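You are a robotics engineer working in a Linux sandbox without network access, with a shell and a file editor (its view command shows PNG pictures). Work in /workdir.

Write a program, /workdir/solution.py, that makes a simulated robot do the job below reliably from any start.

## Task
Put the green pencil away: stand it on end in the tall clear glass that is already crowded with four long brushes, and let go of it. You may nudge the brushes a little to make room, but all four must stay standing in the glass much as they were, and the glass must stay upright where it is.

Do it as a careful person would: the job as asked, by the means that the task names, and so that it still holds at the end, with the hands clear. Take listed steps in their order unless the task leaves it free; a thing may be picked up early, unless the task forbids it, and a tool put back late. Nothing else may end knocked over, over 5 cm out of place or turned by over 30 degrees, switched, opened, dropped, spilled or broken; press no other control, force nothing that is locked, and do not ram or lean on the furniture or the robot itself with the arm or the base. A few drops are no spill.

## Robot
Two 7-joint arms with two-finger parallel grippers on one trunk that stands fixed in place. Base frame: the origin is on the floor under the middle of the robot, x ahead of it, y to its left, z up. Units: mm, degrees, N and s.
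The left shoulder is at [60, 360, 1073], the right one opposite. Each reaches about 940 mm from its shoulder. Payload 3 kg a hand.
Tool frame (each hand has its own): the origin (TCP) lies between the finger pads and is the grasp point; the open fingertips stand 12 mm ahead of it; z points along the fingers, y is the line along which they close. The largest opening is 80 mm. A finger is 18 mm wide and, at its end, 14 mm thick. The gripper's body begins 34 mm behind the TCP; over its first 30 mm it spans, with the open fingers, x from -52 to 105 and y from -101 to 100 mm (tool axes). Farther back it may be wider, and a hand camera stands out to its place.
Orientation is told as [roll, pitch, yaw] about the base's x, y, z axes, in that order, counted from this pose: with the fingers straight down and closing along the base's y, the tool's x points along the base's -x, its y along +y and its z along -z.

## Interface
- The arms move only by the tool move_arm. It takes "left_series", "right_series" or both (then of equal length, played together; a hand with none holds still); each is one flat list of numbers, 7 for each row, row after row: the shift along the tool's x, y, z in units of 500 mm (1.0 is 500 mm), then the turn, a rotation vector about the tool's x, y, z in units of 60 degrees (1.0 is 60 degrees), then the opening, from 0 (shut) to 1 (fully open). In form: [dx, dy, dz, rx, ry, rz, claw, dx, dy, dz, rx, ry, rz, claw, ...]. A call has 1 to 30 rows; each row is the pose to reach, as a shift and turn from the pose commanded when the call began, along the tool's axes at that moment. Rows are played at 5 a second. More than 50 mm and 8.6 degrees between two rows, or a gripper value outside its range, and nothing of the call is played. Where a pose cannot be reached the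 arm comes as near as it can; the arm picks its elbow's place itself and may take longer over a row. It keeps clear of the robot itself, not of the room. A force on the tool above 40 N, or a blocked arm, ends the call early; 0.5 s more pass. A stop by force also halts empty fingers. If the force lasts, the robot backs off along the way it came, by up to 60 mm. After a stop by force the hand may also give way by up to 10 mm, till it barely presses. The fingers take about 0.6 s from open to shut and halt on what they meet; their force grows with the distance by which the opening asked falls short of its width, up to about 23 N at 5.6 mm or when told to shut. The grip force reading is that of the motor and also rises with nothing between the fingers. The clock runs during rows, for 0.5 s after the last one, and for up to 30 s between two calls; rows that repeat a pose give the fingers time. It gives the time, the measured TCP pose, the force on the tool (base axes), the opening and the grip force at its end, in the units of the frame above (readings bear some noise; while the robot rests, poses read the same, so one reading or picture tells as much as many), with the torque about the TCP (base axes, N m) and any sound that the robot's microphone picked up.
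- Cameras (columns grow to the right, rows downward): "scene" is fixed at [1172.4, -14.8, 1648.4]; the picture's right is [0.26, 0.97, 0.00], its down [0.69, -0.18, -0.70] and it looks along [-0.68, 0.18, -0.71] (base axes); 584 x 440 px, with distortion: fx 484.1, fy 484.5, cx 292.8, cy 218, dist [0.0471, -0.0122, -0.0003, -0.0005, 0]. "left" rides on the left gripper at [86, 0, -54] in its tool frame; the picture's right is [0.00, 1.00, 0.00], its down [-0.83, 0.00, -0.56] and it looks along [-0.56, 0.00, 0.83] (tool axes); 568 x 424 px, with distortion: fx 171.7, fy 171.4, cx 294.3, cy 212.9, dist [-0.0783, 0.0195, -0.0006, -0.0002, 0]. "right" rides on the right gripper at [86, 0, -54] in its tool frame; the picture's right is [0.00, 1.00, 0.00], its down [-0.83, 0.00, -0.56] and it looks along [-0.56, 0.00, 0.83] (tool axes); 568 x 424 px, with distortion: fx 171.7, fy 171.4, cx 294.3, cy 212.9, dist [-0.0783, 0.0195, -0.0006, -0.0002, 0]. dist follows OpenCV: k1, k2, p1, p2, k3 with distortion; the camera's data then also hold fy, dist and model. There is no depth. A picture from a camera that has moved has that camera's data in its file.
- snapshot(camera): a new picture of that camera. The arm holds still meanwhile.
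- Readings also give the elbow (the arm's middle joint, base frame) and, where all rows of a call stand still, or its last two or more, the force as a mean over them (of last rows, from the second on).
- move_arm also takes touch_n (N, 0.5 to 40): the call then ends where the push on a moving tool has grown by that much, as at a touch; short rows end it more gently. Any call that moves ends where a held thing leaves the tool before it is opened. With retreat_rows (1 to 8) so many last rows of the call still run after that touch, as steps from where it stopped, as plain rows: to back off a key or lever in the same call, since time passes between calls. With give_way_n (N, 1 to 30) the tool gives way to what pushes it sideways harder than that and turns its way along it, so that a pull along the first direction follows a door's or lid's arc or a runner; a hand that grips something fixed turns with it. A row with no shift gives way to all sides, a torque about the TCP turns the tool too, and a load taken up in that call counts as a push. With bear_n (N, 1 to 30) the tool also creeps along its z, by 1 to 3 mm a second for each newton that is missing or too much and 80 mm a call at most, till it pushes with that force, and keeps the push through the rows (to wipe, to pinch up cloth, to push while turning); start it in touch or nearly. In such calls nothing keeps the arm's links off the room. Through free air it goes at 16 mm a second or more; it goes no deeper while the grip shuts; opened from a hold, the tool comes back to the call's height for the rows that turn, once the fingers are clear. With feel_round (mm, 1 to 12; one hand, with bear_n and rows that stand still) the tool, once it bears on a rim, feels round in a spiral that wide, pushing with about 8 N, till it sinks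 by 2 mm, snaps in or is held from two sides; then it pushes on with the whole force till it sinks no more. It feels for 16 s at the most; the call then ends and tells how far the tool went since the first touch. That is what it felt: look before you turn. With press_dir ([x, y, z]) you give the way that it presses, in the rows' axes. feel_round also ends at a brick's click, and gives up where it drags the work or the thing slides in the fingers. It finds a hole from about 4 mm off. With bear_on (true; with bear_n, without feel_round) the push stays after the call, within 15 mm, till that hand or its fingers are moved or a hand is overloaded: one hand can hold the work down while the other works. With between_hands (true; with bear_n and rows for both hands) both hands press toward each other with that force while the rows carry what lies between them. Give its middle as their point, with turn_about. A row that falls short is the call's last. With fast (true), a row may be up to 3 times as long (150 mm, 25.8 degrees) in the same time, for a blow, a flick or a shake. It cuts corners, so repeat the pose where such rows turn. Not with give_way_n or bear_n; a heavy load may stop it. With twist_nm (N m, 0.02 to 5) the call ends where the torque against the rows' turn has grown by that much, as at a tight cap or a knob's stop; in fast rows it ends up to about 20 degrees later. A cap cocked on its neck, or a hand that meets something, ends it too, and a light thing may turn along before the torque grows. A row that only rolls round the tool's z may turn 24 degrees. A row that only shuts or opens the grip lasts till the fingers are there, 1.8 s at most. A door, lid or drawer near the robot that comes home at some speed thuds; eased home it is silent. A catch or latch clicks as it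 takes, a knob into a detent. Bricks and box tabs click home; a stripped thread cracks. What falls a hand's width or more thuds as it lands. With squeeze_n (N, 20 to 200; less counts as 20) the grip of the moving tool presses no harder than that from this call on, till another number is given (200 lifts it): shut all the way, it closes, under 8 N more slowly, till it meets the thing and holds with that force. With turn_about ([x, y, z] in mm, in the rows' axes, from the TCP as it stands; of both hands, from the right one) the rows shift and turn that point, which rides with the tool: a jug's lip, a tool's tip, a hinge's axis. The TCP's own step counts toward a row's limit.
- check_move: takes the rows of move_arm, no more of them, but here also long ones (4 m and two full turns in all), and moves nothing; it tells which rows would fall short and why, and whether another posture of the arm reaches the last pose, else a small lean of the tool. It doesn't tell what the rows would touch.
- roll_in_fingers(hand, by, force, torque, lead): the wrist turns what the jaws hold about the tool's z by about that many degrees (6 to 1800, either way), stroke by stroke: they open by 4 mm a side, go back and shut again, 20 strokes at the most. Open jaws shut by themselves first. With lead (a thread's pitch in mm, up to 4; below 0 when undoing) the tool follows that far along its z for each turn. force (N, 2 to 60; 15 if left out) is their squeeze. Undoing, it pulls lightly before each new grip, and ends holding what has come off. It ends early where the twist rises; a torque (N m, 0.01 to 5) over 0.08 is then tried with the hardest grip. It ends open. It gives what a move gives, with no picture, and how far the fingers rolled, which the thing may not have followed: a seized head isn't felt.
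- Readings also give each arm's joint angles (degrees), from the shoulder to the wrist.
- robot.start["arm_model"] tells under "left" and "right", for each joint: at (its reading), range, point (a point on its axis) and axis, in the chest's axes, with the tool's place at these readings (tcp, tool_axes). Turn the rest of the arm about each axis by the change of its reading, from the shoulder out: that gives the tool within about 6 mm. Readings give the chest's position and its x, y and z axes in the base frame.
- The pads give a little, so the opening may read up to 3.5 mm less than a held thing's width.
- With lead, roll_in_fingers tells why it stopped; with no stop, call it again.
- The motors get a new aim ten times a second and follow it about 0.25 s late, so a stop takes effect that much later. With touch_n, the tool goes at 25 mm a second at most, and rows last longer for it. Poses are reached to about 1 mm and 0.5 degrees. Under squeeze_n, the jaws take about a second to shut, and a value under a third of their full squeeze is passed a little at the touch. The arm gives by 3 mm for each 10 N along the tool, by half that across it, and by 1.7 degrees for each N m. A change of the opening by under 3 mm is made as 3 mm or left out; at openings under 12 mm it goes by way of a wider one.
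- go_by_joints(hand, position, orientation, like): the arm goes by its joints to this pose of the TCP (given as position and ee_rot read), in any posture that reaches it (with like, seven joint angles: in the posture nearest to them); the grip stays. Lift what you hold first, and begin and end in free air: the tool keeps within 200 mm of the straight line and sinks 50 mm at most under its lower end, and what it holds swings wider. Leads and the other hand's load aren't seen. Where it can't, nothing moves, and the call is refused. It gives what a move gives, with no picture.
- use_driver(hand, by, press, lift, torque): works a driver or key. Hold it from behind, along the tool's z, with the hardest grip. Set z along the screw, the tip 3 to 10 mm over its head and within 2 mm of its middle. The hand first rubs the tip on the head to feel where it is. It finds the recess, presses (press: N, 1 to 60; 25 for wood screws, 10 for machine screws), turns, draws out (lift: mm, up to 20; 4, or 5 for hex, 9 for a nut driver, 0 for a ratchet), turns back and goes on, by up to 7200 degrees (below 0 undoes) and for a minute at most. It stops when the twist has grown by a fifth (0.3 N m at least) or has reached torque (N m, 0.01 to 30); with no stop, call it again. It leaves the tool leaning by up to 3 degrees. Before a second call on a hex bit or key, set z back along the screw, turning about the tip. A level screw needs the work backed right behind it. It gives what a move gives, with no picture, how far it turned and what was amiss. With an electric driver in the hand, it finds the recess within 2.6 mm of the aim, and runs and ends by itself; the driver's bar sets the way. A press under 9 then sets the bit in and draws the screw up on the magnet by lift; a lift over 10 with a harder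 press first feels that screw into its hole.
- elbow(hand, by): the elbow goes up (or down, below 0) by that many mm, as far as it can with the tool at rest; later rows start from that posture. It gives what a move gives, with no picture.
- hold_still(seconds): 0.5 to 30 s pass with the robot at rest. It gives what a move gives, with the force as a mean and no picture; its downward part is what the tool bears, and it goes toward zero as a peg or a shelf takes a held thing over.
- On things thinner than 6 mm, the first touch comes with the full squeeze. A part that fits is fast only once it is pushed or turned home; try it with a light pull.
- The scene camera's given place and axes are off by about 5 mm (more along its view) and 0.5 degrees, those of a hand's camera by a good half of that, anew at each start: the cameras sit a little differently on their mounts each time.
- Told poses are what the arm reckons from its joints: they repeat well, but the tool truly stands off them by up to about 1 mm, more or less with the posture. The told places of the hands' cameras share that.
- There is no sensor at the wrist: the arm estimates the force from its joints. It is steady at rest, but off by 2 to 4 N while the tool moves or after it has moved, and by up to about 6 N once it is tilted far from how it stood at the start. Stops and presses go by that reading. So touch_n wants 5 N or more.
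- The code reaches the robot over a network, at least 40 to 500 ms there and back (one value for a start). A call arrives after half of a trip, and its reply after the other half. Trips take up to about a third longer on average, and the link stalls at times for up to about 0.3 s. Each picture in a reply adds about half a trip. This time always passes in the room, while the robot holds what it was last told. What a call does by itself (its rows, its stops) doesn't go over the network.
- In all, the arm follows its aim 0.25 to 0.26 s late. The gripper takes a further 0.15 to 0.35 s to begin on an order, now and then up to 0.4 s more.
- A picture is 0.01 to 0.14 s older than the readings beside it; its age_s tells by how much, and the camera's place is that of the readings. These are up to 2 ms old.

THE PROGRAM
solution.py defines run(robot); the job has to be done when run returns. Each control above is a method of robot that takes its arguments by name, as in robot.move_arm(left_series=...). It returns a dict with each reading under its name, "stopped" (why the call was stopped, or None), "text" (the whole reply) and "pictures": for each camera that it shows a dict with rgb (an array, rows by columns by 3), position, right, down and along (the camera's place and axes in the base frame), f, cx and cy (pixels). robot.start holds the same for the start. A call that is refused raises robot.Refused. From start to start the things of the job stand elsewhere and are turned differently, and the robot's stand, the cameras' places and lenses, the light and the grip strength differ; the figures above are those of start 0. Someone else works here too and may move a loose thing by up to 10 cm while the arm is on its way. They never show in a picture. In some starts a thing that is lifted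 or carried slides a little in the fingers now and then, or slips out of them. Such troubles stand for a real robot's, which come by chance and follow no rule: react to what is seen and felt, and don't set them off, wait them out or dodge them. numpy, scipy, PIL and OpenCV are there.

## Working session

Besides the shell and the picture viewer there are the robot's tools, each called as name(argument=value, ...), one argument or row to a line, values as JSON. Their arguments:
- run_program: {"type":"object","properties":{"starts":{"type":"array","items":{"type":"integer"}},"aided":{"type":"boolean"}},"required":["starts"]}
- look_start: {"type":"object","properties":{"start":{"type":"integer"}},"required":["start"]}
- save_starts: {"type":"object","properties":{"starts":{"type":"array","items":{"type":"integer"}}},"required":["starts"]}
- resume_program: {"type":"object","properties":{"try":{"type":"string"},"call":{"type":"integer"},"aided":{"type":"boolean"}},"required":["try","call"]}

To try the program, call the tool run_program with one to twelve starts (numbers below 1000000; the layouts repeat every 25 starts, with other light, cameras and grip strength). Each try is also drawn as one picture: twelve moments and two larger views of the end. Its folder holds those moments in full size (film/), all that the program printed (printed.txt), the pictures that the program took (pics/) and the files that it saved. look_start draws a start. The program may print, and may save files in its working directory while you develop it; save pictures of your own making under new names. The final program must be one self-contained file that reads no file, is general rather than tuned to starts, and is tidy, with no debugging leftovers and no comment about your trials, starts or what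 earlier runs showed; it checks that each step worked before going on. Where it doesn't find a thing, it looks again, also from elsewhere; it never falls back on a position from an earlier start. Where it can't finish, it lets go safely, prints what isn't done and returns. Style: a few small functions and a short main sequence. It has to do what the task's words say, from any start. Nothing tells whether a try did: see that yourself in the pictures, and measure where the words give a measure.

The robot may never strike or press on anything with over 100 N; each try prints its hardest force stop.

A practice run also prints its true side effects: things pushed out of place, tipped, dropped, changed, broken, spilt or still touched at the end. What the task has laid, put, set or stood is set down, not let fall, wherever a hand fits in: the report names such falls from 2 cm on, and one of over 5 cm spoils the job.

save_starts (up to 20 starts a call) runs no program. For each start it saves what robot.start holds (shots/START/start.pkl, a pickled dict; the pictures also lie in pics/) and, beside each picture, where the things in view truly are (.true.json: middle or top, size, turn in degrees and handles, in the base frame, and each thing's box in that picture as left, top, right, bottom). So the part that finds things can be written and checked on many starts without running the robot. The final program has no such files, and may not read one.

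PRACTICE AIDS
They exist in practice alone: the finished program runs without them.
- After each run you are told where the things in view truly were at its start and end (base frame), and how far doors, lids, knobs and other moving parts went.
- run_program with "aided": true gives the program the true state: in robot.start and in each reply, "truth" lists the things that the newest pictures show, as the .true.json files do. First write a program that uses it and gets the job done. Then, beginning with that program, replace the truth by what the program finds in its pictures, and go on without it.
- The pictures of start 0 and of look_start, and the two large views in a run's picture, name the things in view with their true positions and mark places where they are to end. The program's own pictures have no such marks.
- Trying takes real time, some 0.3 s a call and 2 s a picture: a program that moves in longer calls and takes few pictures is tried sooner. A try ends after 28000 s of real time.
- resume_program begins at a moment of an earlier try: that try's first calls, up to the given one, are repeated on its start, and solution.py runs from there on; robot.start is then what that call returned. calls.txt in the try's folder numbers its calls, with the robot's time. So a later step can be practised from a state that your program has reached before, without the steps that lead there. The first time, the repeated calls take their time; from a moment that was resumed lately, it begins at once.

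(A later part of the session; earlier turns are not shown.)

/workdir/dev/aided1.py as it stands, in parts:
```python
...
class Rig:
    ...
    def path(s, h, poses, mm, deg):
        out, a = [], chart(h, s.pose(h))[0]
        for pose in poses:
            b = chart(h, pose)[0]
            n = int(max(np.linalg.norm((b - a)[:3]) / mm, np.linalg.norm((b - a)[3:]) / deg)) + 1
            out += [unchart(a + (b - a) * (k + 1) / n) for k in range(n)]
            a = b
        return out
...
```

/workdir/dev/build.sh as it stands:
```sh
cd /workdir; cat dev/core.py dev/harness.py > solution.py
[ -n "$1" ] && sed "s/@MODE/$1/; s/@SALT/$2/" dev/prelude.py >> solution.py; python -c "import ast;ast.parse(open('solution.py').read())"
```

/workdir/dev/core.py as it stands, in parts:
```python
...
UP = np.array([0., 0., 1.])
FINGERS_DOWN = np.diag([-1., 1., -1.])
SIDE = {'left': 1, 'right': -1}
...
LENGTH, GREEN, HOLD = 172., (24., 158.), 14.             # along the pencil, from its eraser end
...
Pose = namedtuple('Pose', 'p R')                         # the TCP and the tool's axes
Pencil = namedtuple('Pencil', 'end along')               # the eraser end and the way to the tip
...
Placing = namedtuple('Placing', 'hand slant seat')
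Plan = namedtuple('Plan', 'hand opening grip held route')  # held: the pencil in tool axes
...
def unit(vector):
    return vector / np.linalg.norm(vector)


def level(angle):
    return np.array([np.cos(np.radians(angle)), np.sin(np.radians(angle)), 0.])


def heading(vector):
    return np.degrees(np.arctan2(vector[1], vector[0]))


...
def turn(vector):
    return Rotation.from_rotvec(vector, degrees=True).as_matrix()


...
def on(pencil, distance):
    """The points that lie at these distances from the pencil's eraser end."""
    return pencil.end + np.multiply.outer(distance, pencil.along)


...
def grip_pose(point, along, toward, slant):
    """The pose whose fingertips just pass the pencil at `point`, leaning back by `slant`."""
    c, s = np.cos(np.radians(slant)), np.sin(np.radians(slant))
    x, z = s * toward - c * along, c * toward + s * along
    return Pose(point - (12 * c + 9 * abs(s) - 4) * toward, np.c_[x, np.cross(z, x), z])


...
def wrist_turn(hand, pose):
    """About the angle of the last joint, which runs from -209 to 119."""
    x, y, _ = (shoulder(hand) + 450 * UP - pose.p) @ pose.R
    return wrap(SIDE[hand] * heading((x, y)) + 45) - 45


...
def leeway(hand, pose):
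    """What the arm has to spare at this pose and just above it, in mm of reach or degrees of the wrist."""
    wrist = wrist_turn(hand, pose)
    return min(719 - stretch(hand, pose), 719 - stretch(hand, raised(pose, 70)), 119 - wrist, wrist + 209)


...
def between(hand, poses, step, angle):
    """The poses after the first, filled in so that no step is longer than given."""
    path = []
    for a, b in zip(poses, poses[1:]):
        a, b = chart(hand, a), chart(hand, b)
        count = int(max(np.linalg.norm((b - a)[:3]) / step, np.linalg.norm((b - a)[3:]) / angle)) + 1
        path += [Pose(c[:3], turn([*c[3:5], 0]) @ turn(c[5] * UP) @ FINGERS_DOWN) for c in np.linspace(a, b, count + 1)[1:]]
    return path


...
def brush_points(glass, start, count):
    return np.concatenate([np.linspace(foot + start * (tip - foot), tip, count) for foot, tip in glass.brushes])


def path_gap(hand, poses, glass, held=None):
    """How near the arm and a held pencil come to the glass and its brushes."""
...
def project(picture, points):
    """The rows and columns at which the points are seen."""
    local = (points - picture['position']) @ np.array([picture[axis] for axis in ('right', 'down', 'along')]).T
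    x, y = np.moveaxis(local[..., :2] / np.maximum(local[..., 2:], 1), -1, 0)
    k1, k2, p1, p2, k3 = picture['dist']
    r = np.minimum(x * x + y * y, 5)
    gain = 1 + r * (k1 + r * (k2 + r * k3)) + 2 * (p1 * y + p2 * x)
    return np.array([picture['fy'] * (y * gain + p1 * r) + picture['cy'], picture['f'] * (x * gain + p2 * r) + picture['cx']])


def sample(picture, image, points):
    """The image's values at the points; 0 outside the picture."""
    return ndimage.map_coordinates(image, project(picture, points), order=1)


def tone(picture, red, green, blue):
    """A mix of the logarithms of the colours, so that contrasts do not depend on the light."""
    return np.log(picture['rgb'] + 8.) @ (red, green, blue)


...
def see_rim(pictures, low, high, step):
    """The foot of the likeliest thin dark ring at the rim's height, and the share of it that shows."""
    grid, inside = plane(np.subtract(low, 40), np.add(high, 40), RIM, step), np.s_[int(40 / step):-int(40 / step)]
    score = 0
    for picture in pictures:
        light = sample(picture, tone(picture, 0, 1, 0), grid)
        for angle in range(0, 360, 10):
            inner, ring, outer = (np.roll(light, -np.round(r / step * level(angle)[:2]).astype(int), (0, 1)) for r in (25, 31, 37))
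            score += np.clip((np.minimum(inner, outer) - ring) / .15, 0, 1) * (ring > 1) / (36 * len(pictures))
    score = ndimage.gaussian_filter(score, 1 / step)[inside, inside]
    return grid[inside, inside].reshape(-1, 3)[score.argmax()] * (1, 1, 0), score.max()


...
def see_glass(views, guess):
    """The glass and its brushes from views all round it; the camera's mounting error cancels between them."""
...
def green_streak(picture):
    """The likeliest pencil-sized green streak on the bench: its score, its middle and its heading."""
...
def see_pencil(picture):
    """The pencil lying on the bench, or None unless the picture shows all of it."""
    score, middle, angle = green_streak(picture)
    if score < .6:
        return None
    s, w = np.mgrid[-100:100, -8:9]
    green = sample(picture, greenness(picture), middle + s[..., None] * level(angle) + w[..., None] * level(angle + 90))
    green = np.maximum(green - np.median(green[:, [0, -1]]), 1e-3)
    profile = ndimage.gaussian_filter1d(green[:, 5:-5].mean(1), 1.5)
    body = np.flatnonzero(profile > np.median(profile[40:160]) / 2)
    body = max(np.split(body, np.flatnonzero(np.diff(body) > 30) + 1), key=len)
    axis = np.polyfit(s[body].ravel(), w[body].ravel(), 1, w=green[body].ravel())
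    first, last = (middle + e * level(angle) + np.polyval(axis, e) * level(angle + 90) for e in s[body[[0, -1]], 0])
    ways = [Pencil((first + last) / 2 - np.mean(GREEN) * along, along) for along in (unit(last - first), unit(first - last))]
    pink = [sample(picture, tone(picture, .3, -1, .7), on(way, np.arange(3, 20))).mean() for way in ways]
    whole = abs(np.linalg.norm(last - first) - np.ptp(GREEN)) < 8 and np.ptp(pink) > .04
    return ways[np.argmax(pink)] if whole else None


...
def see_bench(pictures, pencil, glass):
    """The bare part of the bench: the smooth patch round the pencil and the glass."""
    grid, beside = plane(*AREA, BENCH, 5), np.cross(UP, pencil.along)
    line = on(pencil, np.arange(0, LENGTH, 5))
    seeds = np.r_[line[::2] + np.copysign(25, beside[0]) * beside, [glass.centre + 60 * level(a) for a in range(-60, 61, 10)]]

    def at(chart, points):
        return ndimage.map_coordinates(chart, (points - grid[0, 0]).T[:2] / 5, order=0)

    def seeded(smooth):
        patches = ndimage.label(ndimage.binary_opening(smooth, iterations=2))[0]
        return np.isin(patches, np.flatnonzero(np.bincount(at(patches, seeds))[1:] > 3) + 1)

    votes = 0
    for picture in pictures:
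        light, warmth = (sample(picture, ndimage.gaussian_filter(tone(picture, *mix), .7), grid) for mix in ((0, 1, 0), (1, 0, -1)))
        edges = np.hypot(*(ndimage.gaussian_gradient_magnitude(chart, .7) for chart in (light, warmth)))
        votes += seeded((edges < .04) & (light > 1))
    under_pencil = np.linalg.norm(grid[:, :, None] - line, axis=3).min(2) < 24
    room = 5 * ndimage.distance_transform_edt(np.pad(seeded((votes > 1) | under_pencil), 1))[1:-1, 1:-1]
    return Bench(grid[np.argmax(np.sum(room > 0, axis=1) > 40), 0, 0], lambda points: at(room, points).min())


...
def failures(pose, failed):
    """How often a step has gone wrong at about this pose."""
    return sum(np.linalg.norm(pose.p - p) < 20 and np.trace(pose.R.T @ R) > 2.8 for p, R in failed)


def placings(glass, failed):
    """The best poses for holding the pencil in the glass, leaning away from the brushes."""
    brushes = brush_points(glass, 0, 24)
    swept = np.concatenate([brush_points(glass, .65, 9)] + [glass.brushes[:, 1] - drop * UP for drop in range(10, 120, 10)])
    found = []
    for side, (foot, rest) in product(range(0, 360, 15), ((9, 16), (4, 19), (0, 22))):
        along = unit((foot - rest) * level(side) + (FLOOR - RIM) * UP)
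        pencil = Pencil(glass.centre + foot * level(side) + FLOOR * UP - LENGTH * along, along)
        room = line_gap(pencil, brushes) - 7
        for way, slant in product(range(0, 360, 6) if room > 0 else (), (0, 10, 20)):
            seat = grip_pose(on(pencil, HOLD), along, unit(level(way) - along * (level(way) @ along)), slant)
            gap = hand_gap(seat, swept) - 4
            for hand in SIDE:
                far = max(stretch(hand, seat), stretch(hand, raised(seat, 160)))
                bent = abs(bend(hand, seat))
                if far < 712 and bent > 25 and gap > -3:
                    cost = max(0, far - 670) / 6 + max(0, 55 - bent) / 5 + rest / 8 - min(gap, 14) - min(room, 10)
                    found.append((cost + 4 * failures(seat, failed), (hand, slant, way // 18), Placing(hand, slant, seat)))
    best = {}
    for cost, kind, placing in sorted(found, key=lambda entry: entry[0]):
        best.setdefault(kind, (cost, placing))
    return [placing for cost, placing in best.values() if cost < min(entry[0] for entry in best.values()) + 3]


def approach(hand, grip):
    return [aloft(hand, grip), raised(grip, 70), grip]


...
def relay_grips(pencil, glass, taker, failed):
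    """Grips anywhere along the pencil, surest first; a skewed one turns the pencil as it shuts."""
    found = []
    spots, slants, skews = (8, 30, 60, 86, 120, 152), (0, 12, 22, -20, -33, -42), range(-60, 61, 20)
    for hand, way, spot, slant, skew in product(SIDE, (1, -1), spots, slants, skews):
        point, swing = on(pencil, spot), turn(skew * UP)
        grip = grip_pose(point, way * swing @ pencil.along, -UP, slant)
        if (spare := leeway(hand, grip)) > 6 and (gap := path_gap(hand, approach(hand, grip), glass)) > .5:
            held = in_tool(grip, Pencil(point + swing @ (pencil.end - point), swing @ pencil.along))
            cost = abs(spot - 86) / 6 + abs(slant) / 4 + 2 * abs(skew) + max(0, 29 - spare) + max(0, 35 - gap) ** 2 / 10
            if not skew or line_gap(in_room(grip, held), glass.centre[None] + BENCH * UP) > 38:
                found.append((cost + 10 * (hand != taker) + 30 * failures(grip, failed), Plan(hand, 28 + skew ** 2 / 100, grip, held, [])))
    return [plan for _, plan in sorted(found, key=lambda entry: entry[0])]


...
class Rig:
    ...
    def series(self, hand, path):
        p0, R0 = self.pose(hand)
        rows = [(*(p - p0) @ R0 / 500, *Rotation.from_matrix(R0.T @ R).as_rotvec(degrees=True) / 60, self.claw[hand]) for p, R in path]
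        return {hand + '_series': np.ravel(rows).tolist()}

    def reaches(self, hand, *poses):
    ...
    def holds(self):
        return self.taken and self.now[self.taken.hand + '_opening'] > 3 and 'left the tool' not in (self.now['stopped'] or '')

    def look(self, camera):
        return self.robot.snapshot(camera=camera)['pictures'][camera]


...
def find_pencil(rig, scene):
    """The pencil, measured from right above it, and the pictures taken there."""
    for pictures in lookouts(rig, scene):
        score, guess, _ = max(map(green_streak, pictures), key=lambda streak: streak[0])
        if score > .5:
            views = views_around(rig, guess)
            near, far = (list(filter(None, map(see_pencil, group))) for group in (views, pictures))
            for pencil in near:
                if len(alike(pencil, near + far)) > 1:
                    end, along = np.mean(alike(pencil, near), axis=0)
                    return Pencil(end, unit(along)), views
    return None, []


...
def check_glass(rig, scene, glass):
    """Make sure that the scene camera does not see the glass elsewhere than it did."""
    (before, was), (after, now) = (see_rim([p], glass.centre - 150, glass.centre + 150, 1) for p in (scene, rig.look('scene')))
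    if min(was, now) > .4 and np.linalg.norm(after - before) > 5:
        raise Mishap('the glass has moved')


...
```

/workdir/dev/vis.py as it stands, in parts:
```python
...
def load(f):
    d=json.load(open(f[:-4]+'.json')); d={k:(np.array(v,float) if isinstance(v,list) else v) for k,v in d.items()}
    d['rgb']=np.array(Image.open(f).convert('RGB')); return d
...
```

```bash
cd /workdir; python - <<'EOF'
s=open('dev/core.py').read()
def rep(a,b):
    global s
    assert s.count(a)==1,(s.count(a),a)
    s=s.replace(a,b)
rep('''        path += [Pose(c[:3], turn([*c[3:5], 0]) @ turn(c[5] * UP) @ FINGERS_DOWN) for c in np.linspace(a, b, count + 1)[1:]]
''','''        for *place, swing_x, swing_y, twist in np.linspace(a, b, count + 1)[1:]:
            path.append(Pose(np.array(place), turn([swing_x, swing_y, 0]) @ turn(twist * UP) @ FINGERS_DOWN))
''')
rep('''    return np.array([picture['fy'] * (y * gain + p1 * r) + picture['cy'], picture['f'] * (x * gain + p2 * r) + picture['cx']])
''','''    return np.array([picture['fy'] * (y * gain + p1 * r) + picture['cy'],
                     picture['f'] * (x * gain + p2 * r) + picture['cx']])
''')
rep('''            inner, ring, outer = (np.roll(light, -np.round(r / step * level(angle)[:2]).astype(int), (0, 1)) for r in (25, 31, 37))
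''','''            shifts = np.round(np.outer((25, 31, 37), level(angle)[:2]) / step).astype(int)
            inner, ring, outer = (np.roll(light, -shift, (0, 1)) for shift in shifts)
''')
rep('''    ways = [Pencil((first + last) / 2 - np.mean(GREEN) * along, along) for along in (unit(last - first), unit(first - last))]
''','''    middle, along = (first + last) / 2, unit(last - first)
    ways = [Pencil(middle - np.mean(GREEN) * way, way) for way in (along, -along)]
''')
rep('''    seeds = np.r_[line[::2] + np.copysign(25, beside[0]) * beside, [glass.centre + 60 * level(a) for a in range(-60, 61, 10)]]

    def at(chart, points):
        return ndimage.map_coordinates(chart, (points - grid[0, 0]).T[:2] / 5, order=0)
''','''    seeds = np.r_[line[::2] + np.copysign(25, beside[0]) * beside,
                  [glass.centre + 60 * level(angle) for angle in range(-60, 61, 10)]]

    def at(values, points):
        return ndimage.map_coordinates(values, (points - grid[0, 0]).T[:2] / 5, order=0)
''')
rep('''        light, warmth = (sample(picture, ndimage.gaussian_filter(tone(picture, *mix), .7), grid) for mix in ((0, 1, 0), (1, 0, -1)))
        edges = np.hypot(*(ndimage.gaussian_gradient_magnitude(chart, .7) for chart in (light, warmth)))
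''','''        light, warmth = (sample(picture, ndimage.gaussian_filter(tone(picture, *mix), .7), grid)
                         for mix in ((0, 1, 0), (1, 0, -1)))
        edges = np.hypot(*(ndimage.gaussian_gradient_magnitude(values, .7) for values in (light, warmth)))
''')
rep('''    brushes = brush_points(glass, 0, 24)
    swept = np.concatenate([brush_points(glass, .65, 9)] + [glass.brushes[:, 1] - drop * UP for drop in range(10, 120, 10)])
    found = []
''','''    brushes, tips, found = brush_points(glass, 0, 24), glass.brushes[:, 1], []
    swept = np.concatenate([brush_points(glass, .65, 9)] + [tips - drop * UP for drop in range(10, 120, 10)])
''')
rep('''                    found.append((cost + 4 * failures(seat, failed), (hand, slant, way // 18), Placing(hand, slant, seat)))
''','''                    cost += 4 * failures(seat, failed)
                    found.append((cost, (hand, slant, way // 18), Placing(hand, slant, seat)))
''')
rep('''                found.append((cost + 10 * (hand != taker) + 30 * failures(grip, failed), Plan(hand, 28 + skew ** 2 / 100, grip, held, [])))
''','''                cost += 10 * (hand != taker) + 30 * failures(grip, failed)
                found.append((cost, Plan(hand, 28 + skew ** 2 / 100, grip, held, [])))
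''')
rep('''        rows = [(*(p - p0) @ R0 / 500, *Rotation.from_matrix(R0.T @ R).as_rotvec(degrees=True) / 60, self.claw[hand]) for p, R in path]
''','''        rows = [(*(p - p0) @ R0 / 500, *Rotation.from_matrix(R0.T @ R).as_rotvec(degrees=True) / 60, self.claw[hand])
                for p, R in path]
''')
rep('''        return self.taken and self.now[self.taken.hand + '_opening'] > 3 and 'left the tool' not in (self.now['stopped'] or '')
''','''        slipped = 'left the tool' in (self.now['stopped'] or '')
        return self.taken and self.now[self.taken.hand + '_opening'] > 3 and not slipped
''')
rep('''        score, guess, _ = max(map(green_streak, pictures), key=lambda streak: streak[0])
''','''        score, guess, _ = max(map(green_streak, pictures), key=lambda streak: streak[0])
''')
rep('''    (before, was), (after, now) = (see_rim([p], glass.centre - 150, glass.centre + 150, 1) for p in (scene, rig.look('scene')))
''','''    (before, was), (after, now) = (see_rim([picture], glass.centre - 150, glass.centre + 150, 1)
                                   for picture in (scene, rig.look('scene')))
''')
open('dev/core.py','w').write(s)
EOF
awk 'length>120 {print FNR": "length": "$0}' dev/core.py
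```

```text
561: 122:     return [other for other in others if np.linalg.norm(other.end - pencil.end) < 25 and other.along @ pencil.along > .99]
```

```bash
cd /workdir; python - <<'EOF'
s=open('dev/core.py').read()
a='''    return [other for other in others if np.linalg.norm(other.end - pencil.end) < 25 and other.along @ pencil.along > .99]
'''
b='''    return [other for other in others
            if np.linalg.norm(other.end - pencil.end) < 25 and other.along @ pencil.along > .99]
'''
assert a in s
open('dev/core.py','w').write(s.replace(a,b))
EOF
sh dev/build.sh; tail -3 solution.py
```

```text
    np.set_printoptions(suppress=True, precision=1, linewidth=200)
    try: _run(_Proxy(robot))
    finally: _pk.dump(_LOG, open('log.pkl', 'wb'))
```

run_program(
  starts=[62,37,25,35,36,29],
  aided=true,
)

```text
start 62: the program ran to its end; ended at 138 s after 52 calls; force stops 0; side effects: none; picture: runs/020_start62/film.png
truly, at the start (base frame, mm): pencil middle [740.0, -20.0, 804.0], turned -9.0 degrees; tall glass middle [782.0, -84.0, 875.0], turned -2.0 degrees; art brush middle [802.0, -78.0, 926.0], turned 16.0 degrees; art brush middle [796.0, -68.0, 926.0], turned 48.0 degrees; art brush middle [780.0, -62.0, 926.0], turned 96.0 degrees; art brush middle [769.0, -69.0, 924.0], turned 92.0 degrees
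truly, at the end (base frame, mm): pencil middle [833.0, -49.0, 804.0], turned -9.0 degrees; tall glass middle [782.0, -84.0, 875.0], turned -2.0 degrees; art brush middle [802.0, -78.0, 926.0], turned 16.0 degrees; art brush middle [796.0, -68.0, 926.0], turned 48.0 degrees; art brush middle [780.0, -62.0, 926.0], turned 96.0 degrees; art brush middle [769.0, -69.0, 924.0], turned 92.0 degrees
find_glass [780.7 -84.8] n4 err [-1.3 -0.8] [0.3s]
find_pencil [739.1 -20.7] -9 err -0.8 -0.8 0.2 [2.3s]
see_bench 670.0 [0.1s]
choose_plan DIRECT right slant 20 o28 n6 to [ 790. -107.] way 73 checks 1 [0.6s]
Trying again: the fingers did not shut on the pencil
find_glass [780.8 -85.2] n4 err [-1.2 -1.2] [0.3s]
find_pencil [826.  -51.3] -9 err -6.5 -3.4 -0.0 [6.5s]
see_bench 670.0 [0.1s]
choose_plan None [1.8s]
Not done: no safe way was found to take the pencil to the glass.

start 37: the program ran to its end; ended at 104 s after 42 calls; force stops 0; side effects: none; picture: runs/020_start37/film.png
truly, at the start (base frame, mm): pencil middle [740.0, -20.0, 804.0], turned -9.0 degrees; tall glass middle [782.0, -84.0, 875.0], turned -2.0 degrees; art brush middle [802.0, -78.0, 926.0], turned 16.0 degrees; art brush middle [796.0, -68.0, 926.0], turned 48.0 degrees; art brush middle [780.0, -62.0, 926.0], turned 96.0 degrees; art brush middle [769.0, -69.0, 924.0], turned 92.0 degrees
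truly, at the end (base frame, mm): pencil middle [789.0, -101.0, 899.0], turned 105.0 degrees; tall glass middle [782.0, -84.0, 875.0], turned -2.0 degrees; art brush middle [802.0, -78.0, 926.0], turned 16.0 degrees; art brush middle [796.0, -68.0, 926.0], turned 48.0 degrees; art brush middle [780.0, -62.0, 926.0], turned 96.0 degrees; art brush middle [769.0, -69.0, 924.0], turned 92.0 degrees
find_glass [781.2 -83.7] n4 err [-0.8  0.3] [0.3s]
find_pencil [738.9 -19.4] -9 err -1.2 0.4 0.0 [2.3s]
see_bench 670.0 [0.1s]
choose_plan DIRECT right slant 20 o28 n6 to [ 790. -106.] way 73 checks 1 [0.6s]
see_sag 0.17653564736649843 inhand [-1.9  0.7  1. ] sag -0.0 [0.1s]
find_glass [781.  -83.5] n4 err [-1.   0.5] [0.3s]
Done: the pencil stands in the glass, and the brushes are as they were.

start 25: the program ran to its end; ended at 496 s after 174 calls; force stops 0; side effects: none; picture: runs/020_start25/film.png
truly, at the start (base frame, mm): pencil middle [631.0, -140.0, 804.0], turned -101.0 degrees; tall glass middle [641.0, 468.0, 875.0], turned -169.0 degrees; art brush middle [623.0, 458.0, 926.0], turned -151.0 degrees; art brush middle [631.0, 449.0, 926.0], turned -119.0 degrees; art brush middle [648.0, 447.0, 926.0], turned -71.0 degrees; art brush middle [657.0, 456.0, 924.0], turned -75.0 degrees
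truly, at the end (base frame, mm): pencil middle [631.0, 485.0, 900.0], turned -81.0 degrees; tall glass middle [641.0, 468.0, 875.0], turned -169.0 degrees; art brush middle [623.0, 458.0, 926.0], turned -151.0 degrees; art brush middle [631.0, 449.0, 926.0], turned -119.0 degrees; art brush middle [648.0, 447.0, 926.0], turned -71.0 degrees; art brush middle [657.0, 456.0, 924.0], turned -75.0 degrees
truly, parts that move: engraver emergency stop slides from 0 (shut) to 6 (open) mm: 0 at the start, 0 to 0 on the way, 0 at the end
find_glass [639.8 467.7] n4 err [-1.2 -0.3] [0.3s]
find_pencil [ 629.9 -141. ] -101 err 1.2 -0.9 0.3 [2.4s]
see_bench 620.0 [0.1s]
choose_plan DIRECT left slant 10 o28 n5 to [628. 485.] way -108 checks 1 [0.7s]
Trying again: the fingers did not shut on the pencil
find_glass [639.8 467.7] n4 err [-1.2 -0.3] [0.3s]
find_pencil [ 706.1 -148.4] -94 err 0.4 -0.9 0.1 [4.8s]
see_bench 620.0 [0.1s]
choose_plan DIRECT left slant 10 o28 n5 to [628. 485.] way -108 checks 1 [0.7s]
Trying again: the fingers did not shut on the pencil
find_glass [640.  467.7] n4 err [-1.  -0.3] [0.3s]
find_pencil [ 706.  -148.2] -94 err 0.3 -1.0 0.2 [4.6s]
see_bench 620.0 [0.1s]
choose_plan RELAY left slant -33 o28 n3 to [700. 200.] way -90 checks 3 [3.8s]
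find_glass [639.8 467.7] n4 err [-1.2 -0.3] [0.3s]
find_pencil [698.8 199.7] -90 err 0.3 -1.2 0.1 [2.3s]
see_bench 620.0 [0.1s]
choose_plan DIRECT left slant 10 o28 n5 to [628. 485.] way -108 checks 1 [0.7s]
Trying again: the pencil has slipped out of the fingers
find_glass [639.8 467.7] n4 err [-1.2 -0.3] [0.3s]
find_pencil [697.8 206. ] -90 err -0.0 -1.2 -0.5 [2.4s]
see_bench 620.0 [0.1s]
choose_plan DIRECT left slant 10 o28 n5 to [628. 485.] way -108 checks 1 [0.8s]
Trying again: the pencil has slipped out of the fingers
find_glass [639.8 467.7] n4 err [-1.2 -0.3] [0.3s]
find_pencil [697.1 206.3] -89 err 0.6 -1.9 -0.5 [2.4s]
see_bench 620.0 [0.1s]
choose_plan DIRECT left slant 0 o28 n5 to [630. 487.] way -108 checks 1 [0.7s]
see_sag -0.6102692090669195 inhand [-2.4 -0.7 -1.1] sag -1.1 [0.2s]
find_glass [639.8 467.7] n4 err [-1.2 -0.3] [0.3s]
Done: the pencil stands in the glass, and the brushes are as they were.

start 35: the program ran to its end; ended at 197 s after 73 calls; force stops 0; side effects: none; picture: runs/020_start35/film.png
truly, at the start (base frame, mm): pencil middle [745.0, -168.0, 804.0], turned 118.0 degrees; tall glass middle [808.0, 255.0, 875.0], turned -105.0 degrees; art brush middle [809.0, 234.0, 926.0], turned -87.0 degrees; art brush middle [820.0, 237.0, 926.0], turned -56.0 degrees; art brush middle [830.0, 252.0, 926.0], turned -8.0 degrees; art brush middle [826.0, 264.0, 924.0], turned -11.0 degrees
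truly, at the end (base frame, mm): pencil middle [790.0, 247.0, 900.0], turned 32.0 degrees; tall glass middle [808.0, 255.0, 875.0], turned -105.0 degrees; art brush middle [809.0, 234.0, 926.0], turned -87.0 degrees; art brush middle [820.0, 237.0, 926.0], turned -56.0 degrees; art brush middle [830.0, 252.0, 926.0], turned -8.0 degrees; art brush middle [826.0, 264.0, 924.0], turned -11.0 degrees
truly, parts that move: engraver emergency stop slides from 0 (shut) to 6 (open) mm: 0 at the start, 0 to 0 on the way, 0 at the end; engraver park button slides from 0 (shut) to 3 (open) mm: -0 at the start, -0 to -0 on the way, -0 at the end
find_glass [806.5 254.3] n4 err [-1.5 -0.7] [0.3s]
find_pencil [ 743.8 -168.2] 118 err 0.3 1.2 0.0 [2.3s]
see_bench 715.0 [0.1s]
choose_plan RELAY right slant 0 o28 n3 to [775. -50.] way 0 checks 3 [2.7s]
find_glass [806.3 254.5] n4 err [-1.7 -0.5] [0.3s]
find_pencil [775.6 -50.6] -75 err 0.2 -1.5 0.1 [2.5s]
see_bench 715.0 [0.1s]
choose_plan DIRECT left slant 20 o28 n5 to [789. 260.] way -83 checks 1 [0.5s]
see_sag 0.8931523369697546 inhand [ 1.  -0.2  0.8] sag 1.0 [0.2s]
find_glass [806.3 254.3] n4 err [-1.7 -0.7] [0.3s]
Done: the pencil stands in the glass, and the brushes are as they were.

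start 36: the program ran to its end; ended at 243 s after 90 calls; force stops 0; side effects: none; picture: runs/020_start36/film.png
truly, at the start (base frame, mm): pencil middle [774.0, -62.0, 804.0], turned 50.0 degrees; tall glass middle [697.0, 195.0, 875.0], turned -106.0 degrees; art brush middle [698.0, 174.0, 926.0], turned -88.0 degrees; art brush middle [709.0, 177.0, 926.0], turned -56.0 degrees; art brush middle [719.0, 192.0, 926.0], turned -8.0 degrees; art brush middle [715.0, 204.0, 924.0], turned -11.0 degrees; eraser middle [750.0, -298.0, 806.0], turned -90.0 degrees
truly, at the end (base frame, mm): pencil middle [679.0, 195.0, 899.0], turned -17.0 degrees; tall glass middle [697.0, 195.0, 875.0], turned -106.0 degrees; art brush middle [698.0, 174.0, 926.0], turned -88.0 degrees; art brush middle [709.0, 177.0, 926.0], turned -56.0 degrees; art brush middle [719.0, 192.0, 926.0], turned -8.0 degrees; art brush middle [715.0, 204.0, 924.0], turned -12.0 degrees
find_glass [696.2 195.3] n4 err [-0.8  0.3] [0.3s]
find_pencil [773.9 -62.3] 50 err -0.3 -0.1 -0.2 [2.3s]
see_bench 620.0 [0.1s]
choose_plan DIRECT right slant 0 o28 n5 to [672. 193.] way -18 checks 1 [0.8s]
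Trying again: the fingers did not shut on the pencil
find_glass [696.2 195.2] n4 err [-0.8  0.2] [0.3s]
find_pencil [679.7 -58.4] 50 err 0.9 -0.2 0.1 [2.3s]
see_bench 620.0 [0.1s]
choose_plan DIRECT left slant 20 o28 n5 to [678. 196.] way -71 checks 1 [0.6s]
Trying again: the pencil has slipped out of the fingers
find_glass [696.2 195.3] n4 err [-0.8  0.3] [0.3s]
find_pencil [697.3 -61.8] 70 err 0.3 -0.3 -0.3 [2.2s]
see_bench 620.0 [0.1s]
choose_plan DIRECT right slant 0 o28 n5 to [672. 193.] way -18 checks 1 [0.7s]
see_sag 5.519726444931205 inhand [ 1.2 -0.4  8.8] sag 7.0 [0.1s]
find_glass [696.3 195.3] n4 err [-0.7  0.3] [0.3s]
Done: the pencil stands in the glass, and the brushes are as they were.

start 29: the program ran to its end; ended at 487 s after 213 calls; force stops 0; side effects: none; picture: runs/020_start29/film.png
truly, at the start (base frame, mm): pencil middle [766.0, -39.0, 804.0], turned -124.0 degrees; tall glass middle [772.0, 92.0, 875.0], turned 114.0 degrees; art brush middle [758.0, 108.0, 926.0], turned 133.0 degrees; art brush middle [751.0, 98.0, 926.0], turned 164.0 degrees; art brush middle [753.0, 80.0, 926.0], turned -148.0 degrees; art brush middle [764.0, 74.0, 924.0], turned -151.0 degrees
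truly, at the end (base frame, mm): pencil middle [783.0, 101.0, 899.0], turned -139.0 degrees; tall glass middle [772.0, 92.0, 875.0], turned 114.0 degrees; art brush middle [758.0, 108.0, 926.0], turned 133.0 degrees; art brush middle [751.0, 98.0, 926.0], turned 164.0 degrees; art brush middle [753.0, 80.0, 926.0], turned -148.0 degrees; art brush middle [764.0, 74.0, 924.0], turned -151.0 degrees
truly, parts that move: engraver emergency stop slides from 0 (shut) to 6 (open) mm: 0 at the start, 0 to 0 on the way, 0 at the end
find_glass [770.5  92.8] n4 err [-1.5  0.8] [0.6s]
find_pencil [766.1 -39.2] -124 err 0.1 0.2 -0.3 [4.7s]
see_bench 670.0 [0.1s]
choose_plan RELAY right slant 12 o28 n3 to [ 750. -100.] way 105 checks 3 [2.4s]
Trying again: the pencil has slipped out of the fingers
find_glass [770.7  92.5] n4 err [-1.3  0.5] [0.6s]
find_pencil [ 765.  -158.8] -75 err -0.2 0.1 -0.7 [4.5s]
see_bench 670.0 [0.1s]
choose_plan RELAY right slant 0 o28 n3 to [ 750. -100.] way 0 checks 3 [2.5s]
Trying again: the pencil has slipped out of the fingers
find_glass [770.8  92.7] n4 err [-1.2  0.7] [0.6s]
find_pencil [ 765.9 -160. ] -75 err -0.0 -0.1 0.1 [4.6s]
see_bench 670.0 [0.1s]
choose_plan RELAY right slant 0 o28 n3 to [ 750. -100.] way 0 checks 3 [2.6s]
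find_glass [771.   92.8] n4 err [-1.   0.8] [0.6s]
find_pencil [ 751.3 -100.1] -76 err -0.1 -0.7 -0.6 [4.6s]
see_bench 670.0 [0.1s]
choose_plan DIRECT left slant 0 o28 n6 to [794. 113.] way -95 checks 1 [0.4s]
see_sag 4.35746994354275 inhand [1.  1.1 7.4] sag 5.9 [0.2s]
find_glass [770.7  92.7] n4 err [-1.3  0.7] [0.6s]
Done: the pencil stands in the glass, and the brushes are as they were.
```

```bash
cd /workdir; grep -n "grip \|pick_up\|lower" runs/020_start25/trace.txt | head -16; echo; tail -22 runs/020_start62/trace.txt | cut -c1-250
```

```text
16:pick_up left [ 644.5  -69.6 1130.1] err [1.3 0.7 0.1] [ 24  31  14  68   2  78 -65] F [0.1, 1.4, 0.5] open 28.5 t 48.3  
17:pick_up left [644.2 -71.3 830.3] err [ 1.  -1.  -1.1] [ 25  47  12  86   1  43 -68] F [-0.2, 0.9, 0.4] open 28.5 t 61.0  
18:lower left [644.2 -70.1 814. ] err [1.  0.2 6.6] [ 25  49  12  86   1  42 -68] F [-0.1, 0.2, 1.0] open 28.5 t 63.4  stopped in row 8 (left hand): the force on the tool changed by as much as was asked; the commanded pose now lies on the row's line, as far along as the tool got
19:grip 0 0.0 F [0.0, 0.0, 0.5] [644.3 -70.2 814. ]
20:grip 28 27.9 F [0.2, 0.1, 0.8] [644.3 -70.2 814. ]
39:pick_up left [ 669.5  -48.3 1127.8] err [ 0.1  0.4 -2.2] [ 24  33  11  66   2  78 -61] F [-1.4, -0.1, 0.1] open 27.6 t 132.2  
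40:pick_up left [710.  -78.1 831.5] err [-0.9 -1.6  0.1] [ 26  59  11  65   0  53 -63] F [-0.8, 0.5, 1.5] open 27.6 t 145.1  
41:lower left [710.6 -78.6 825.1] err [-0.3 -2.1 17.7] [ 26  59  11  65   0  51 -63] F [-0.3, 0.1, 0.4] open 27.6 t 146.9  stopped in row 5 (left hand): the force on the tool changed by as much as was asked; the commanded pose now lies on the row's line, as far along as the tool got
42:grip 0 0.0 F [-0.6, 0.4, 1.2] [709.8 -78.3 825.1]
43:grip 28 27.9 F [-0.6, 0.1, 1.3] [709.8 -78.3 825.1]
64:pick_up left [ 678.8 -125.5 1131.3] err [0.4 1.  1.3] [ 24  36  13  66  23  64 112] F [-0.3, 0.2, -1.2] open 28.1 t 220.9  
65:pick_up left [ 705.9 -148.3  832. ] err [-0.1 -0.1 -1. ] [ 26  63  14  62  26  43 100] F [-0.5, 0.4, 0.9] open 28.1 t 234.4  
66:lower left [ 706.1 -148.   815.6] err [0.1 0.2 6.6] [26 65 14 61 26 42 99] F [-0.3, 1.3, 0.6] open 28.1 t 236.9  stopped in row 8 (left hand): the force on the tool changed by as much as was asked; the commanded pose now lies on the row's line, as far along as the tool got
67:grip 0 5.9 F [-0.5, 0.9, 0.4] [ 706.1 -148.   815.6]
68:pick_up left [ 705.7 -148.5  845.2] err [-0.3 -0.3  0.2] [ 26  62  13  63  26  43 100] F [-0.1, 0.8, -0.1] open 5.9 t 240.2  inhand [-0.2 -0.3  1.3] sag 2.6 
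70:lower left [700.1 199.7 815.4] err [ 0.1 -0.3  6.4] [ -4  41  15 103  38  39  66] F [-3.0, 0.5, 1.2] open 5.9 t 245.5  inhand [-0.5  0.1  0.2] sag -1.4 stopped in row 8 (left hand): the force on the tool changed by as much as was asked; the commanded pose now lies on the row's line, as far along as the tool got

grip 28 28.1 F [-1.4, -0.6, -1.2] [668.3  -9.9 814.7]
rise right [ 667.2  -11.9 1129.9] err [-1.1 -2.  -0.1] [ 19  18  16  92 -22  58  52] F [-0.3, -0.5, -2.0] open 28.1 t 64.2  
rest right [ 499.2 -420.6 1169.9] [ -1 -21  -6 126  -2  75 -41] dt 3.2  t: 67.4 | left_position: [499.9, 419.8, 1170.2] | left_ee_rot: [0.1, 0.2, -35.0] | left_contact_force: [-0.2, -1.1, 1.6] | left_wrist_torque: [0.17, 0.06, 0.1
views_around right [ 728.7 -112.  1129.7] err [ 0.3  1.1 -0.3] [15 32  7 65 -4 84 92] F [0.4, 0.8, -0.5] open 79.9 t 71.6  
views_around right [ 728.6 -113.3 1130.3] err [ 0.2 -0.2  0.3] [  5  33  23  65 -12  84 -25] F [-1.7, 0.1, -2.4] open 79.9 t 76.4  
views_around right [ 728.3 -112.9 1130.1] err [-0.1  0.2  0.1] [  -5   36   39   65  -22   85 -140] F [-0.4, 0.8, -1.6] open 79.9 t 81.3  
find_glass [780.8 -85.2] n4 err [-1.2 -1.2] [0.3s]
views_around right [ 723.2 -106.7 1130.4] err [-0.  -0.1  0.4] [  -5   35   40   67  -21   85 -140] F [-2.0, -0.4, -1.8] open 79.9 t 84.0  
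views_around right [ 722.8 -105.8 1129.9] err [-0.4  0.8 -0.1] [  5  32  23  67 -12  83 -24] F [1.0, -1.0, 1.2] open 79.9 t 88.8  
views_around right [ 723.4 -107.4 1129.4] err [ 0.2 -0.8 -0.6] [17 31  5 66 -3 83 91] F [0.1, 1.7, -2.5] open 79.9 t 93.7  
rest right [ 500.2 -419.8 1170.2] [  0 -21  -7 126  -2  75 -40] dt 6.3  t: 100.0 | left_position: [500.1, 420.0, 1170.1] | left_ee_rot: [0.1, 0.2, -35.0] | left_contact_force: [-1.4, -1.4, -0.8] | left_wrist_torque: [0.1, -0.05, 0
views_around left [ 684.5   19.2 1130.3] err [-0.4  0.   0.3] [21 31 12 66 -6 83 93] F [0.1, 0.1, 0.7] open 79.9 t 103.6  
views_around left [ 685.2   19.1 1130. ] err [ 0.3 -0.1  0. ] [ 11  34  27  66 -15  84 -23] F [-0.6, -0.3, -0.1] open 79.9 t 108.4  
views_around left [ 685.1   19.1 1129.6] err [ 0.2 -0.1 -0.4] [   0   38   46   65  -26   86 -138] F [-0.8, -0.1, -0.3] open 79.9 t 113.2  
rest left [ 500.1  420.3 1170. ] [  0 -21  -7 126  -2  75 -41] dt 5.1  t: 118.3 | left_position: [500.1, 420.3, 1170.0] | left_ee_rot: [-0.2, -0.2, -35.0] | left_contact_force: [0.2, -2.2, -0.6] | left_wrist_torque: [0.25, 0.02, 
views_around right [ 720.6  -94.1 1131.4] err [-1.4  0.4  1.4] [17 31  8 66 -4 83 92] F [-1.9, 0.5, -1.5] open 79.9 t 122.1  
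views_around right [ 722.6  -94.6 1129.3] err [ 0.6 -0.1 -0.7] [  6  33  23  65 -12  84 -25] F [-0.2, 1.0, -1.3] open 79.9 t 126.9  
views_around right [ 722.1  -94.2 1130.3] err [0.1 0.3 0.3] [  -5   37   42   65  -24   86 -139] F [-1.5, 0.1, -0.7] open 79.9 t 131.7  
find_pencil [826.  -51.3] -9 err -6.5 -3.4 -0.0 [6.5s]
rest right [ 499.4 -419.9 1169.9] [  0 -21  -7 126  -2  75 -41] dt 6.4  t: 138.1 | left_position: [499.7, 419.9, 1170.2] | left_ee_rot: [-0.1, -0.1, -35.1] | left_contact_force: [-0.4, -0.2, -1.3] | left_wrist_torque: [0.1, 0.09, 
see_bench 670.0 [0.1s]
choose_plan None [1.8s]
```

```bash
cd /workdir; cat > dev/case62.py <<'EOF'
import sys, pickle; sys.path.insert(0,'dev')
from core import *
np.set_printoptions(suppress=True,precision=1,linewidth=200)
L=pickle.load(open('runs/020_start62/log.pkl','rb'))
for i,e in enumerate(L): 
    p=see_pencil(e['pic']); print(i,e['name'],e['cam'],p and (on(p,86)[:2],round(heading(p.along))), round(green_streak(e['pic'])[0],2))
G=[e['pic'] for e in L if 'find_glass' in e['name'] and e['cam']!='scene'][3:6]
glass=see_glass(G,np.array([782.,-84,0]))
for c in ((826,-51.3),(833,-49)):
    pencil=Pencil(np.array([*c,804])-86*level(-9),level(-9))
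    print(c,len(relay_grips(pencil,glass,'right',[])))
    for hand,way,spot,slant in product(SIDE,(1,-1),(2,8,30),(-50,-42,-33,-20,22,33,42,50)):
        grip=grip_pose(on(pencil,spot),way*pencil.along,-UP,slant)
        gap=path_gap(hand,approach(hand,grip),glass); g0=path_gap(hand,[grip],glass)
        if g0>0: print(hand,way,spot,slant,'leeway',round(leeway(hand,grip)),'gap',round(gap,1),round(g0,1),'wrist',round(wrist_turn(hand,grip)))
ims=[e['pic']['rgb'] for e in L[-3:]]; cv2.imwrite('dev/out.png',np.hstack(ims)[...,::-1])
EOF
python dev/case62.py
```

```text
0 run/run/put_pencil_away scene None 0.61
1 g/find_glass/views_around right (array([734.2, -22.7]), -9) 0.97
2 g/find_glass/views_around right None 0.81
3 g/find_glass/views_around right None 0.49
4 g/find_pencil/views_around right (array([740.6, -15.4]), -9) 0.97
5 g/find_pencil/views_around right (array([742.6, -24.7]), -9) 0.97
6 g/find_pencil/views_around right (array([734. , -21.8]), -9) 0.97
7 run/run/put_pencil_away scene None 0.77
8 g/find_glass/views_around right (array([827. , -51.6]), -9) 0.97
9 g/find_glass/views_around right None 0.68
10 g/find_glass/views_around right None 0.74
11 g/find_pencil/views_around right None 0.72
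12 g/find_pencil/views_around right None 0.6
13 g/find_pencil/views_around right (array([827. , -51.6]), -9) 0.98
14 find_pencil/lookouts/views_around left None 0.77
15 find_pencil/lookouts/views_around left (array([831. , -49.8]), -9) 0.96
16 find_pencil/lookouts/views_around left None 0.99
17 g/find_pencil/views_around right (array([826. , -51.3]), -9) 0.98
18 g/find_pencil/views_around right None 0.71
19 g/find_pencil/views_around right None 0.73
(826, -51.3) 0
left 1 2 33 leeway 68 gap 2.0 7.2 wrist 51
left 1 2 42 leeway 43 gap 9.0 11.7 wrist 76
left 1 2 50 leeway 15 gap 9.1 11.2 wrist 104
left 1 8 33 leeway 69 gap 0.0 2.1 wrist 50
left 1 8 42 leeway 44 gap 5.1 9.4 wrist 75
left 1 8 50 leeway 16 gap 4.9 9.0 wrist 103
left -1 2 -50 leeway 111 gap 0.0 0.2 wrist -76
right 1 2 33 leeway 47 gap 2.0 7.2 wrist 72
right 1 2 42 leeway 28 gap 9.0 11.7 wrist 91
right 1 2 50 leeway 11 gap 9.1 11.2 wrist 108
right 1 8 33 leeway 48 gap 0.0 2.1 wrist 71
right 1 8 42 leeway 28 gap 5.1 9.4 wrist 91
right 1 8 50 leeway 11 gap 4.9 9.0 wrist 108
right -1 2 -50 leeway 137 gap 0.0 0.2 wrist -72
(833, -49) 0
left 1 2 22 leeway 71 gap 0.0 0.6 wrist 34
left 1 2 33 leeway 69 gap 0.0 1.8 wrist 50
left 1 2 42 leeway 45 gap 4.5 9.0 wrist 74
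left 1 2 50 leeway 16 gap 4.6 8.6 wrist 103
left 1 8 33 leeway 70 gap 0.0 0.6 wrist 49
left 1 8 42 leeway 45 gap 0.0 4.2 wrist 74
left 1 8 50 leeway 17 gap 0.0 4.7 wrist 102
right 1 2 22 leeway 66 gap 0.0 0.6 wrist 53
right 1 2 33 leeway 48 gap 0.0 1.8 wrist 71
right 1 2 42 leeway 28 gap 4.5 9.0 wrist 91
right 1 2 50 leeway 11 gap 4.6 8.6 wrist 108
right 1 8 33 leeway 48 gap 0.0 0.6 wrist 71
right 1 8 42 leeway 29 gap 0.0 4.2 wrist 90
right 1 8 50 leeway 12 gap 0.0 4.7 wrist 107
```

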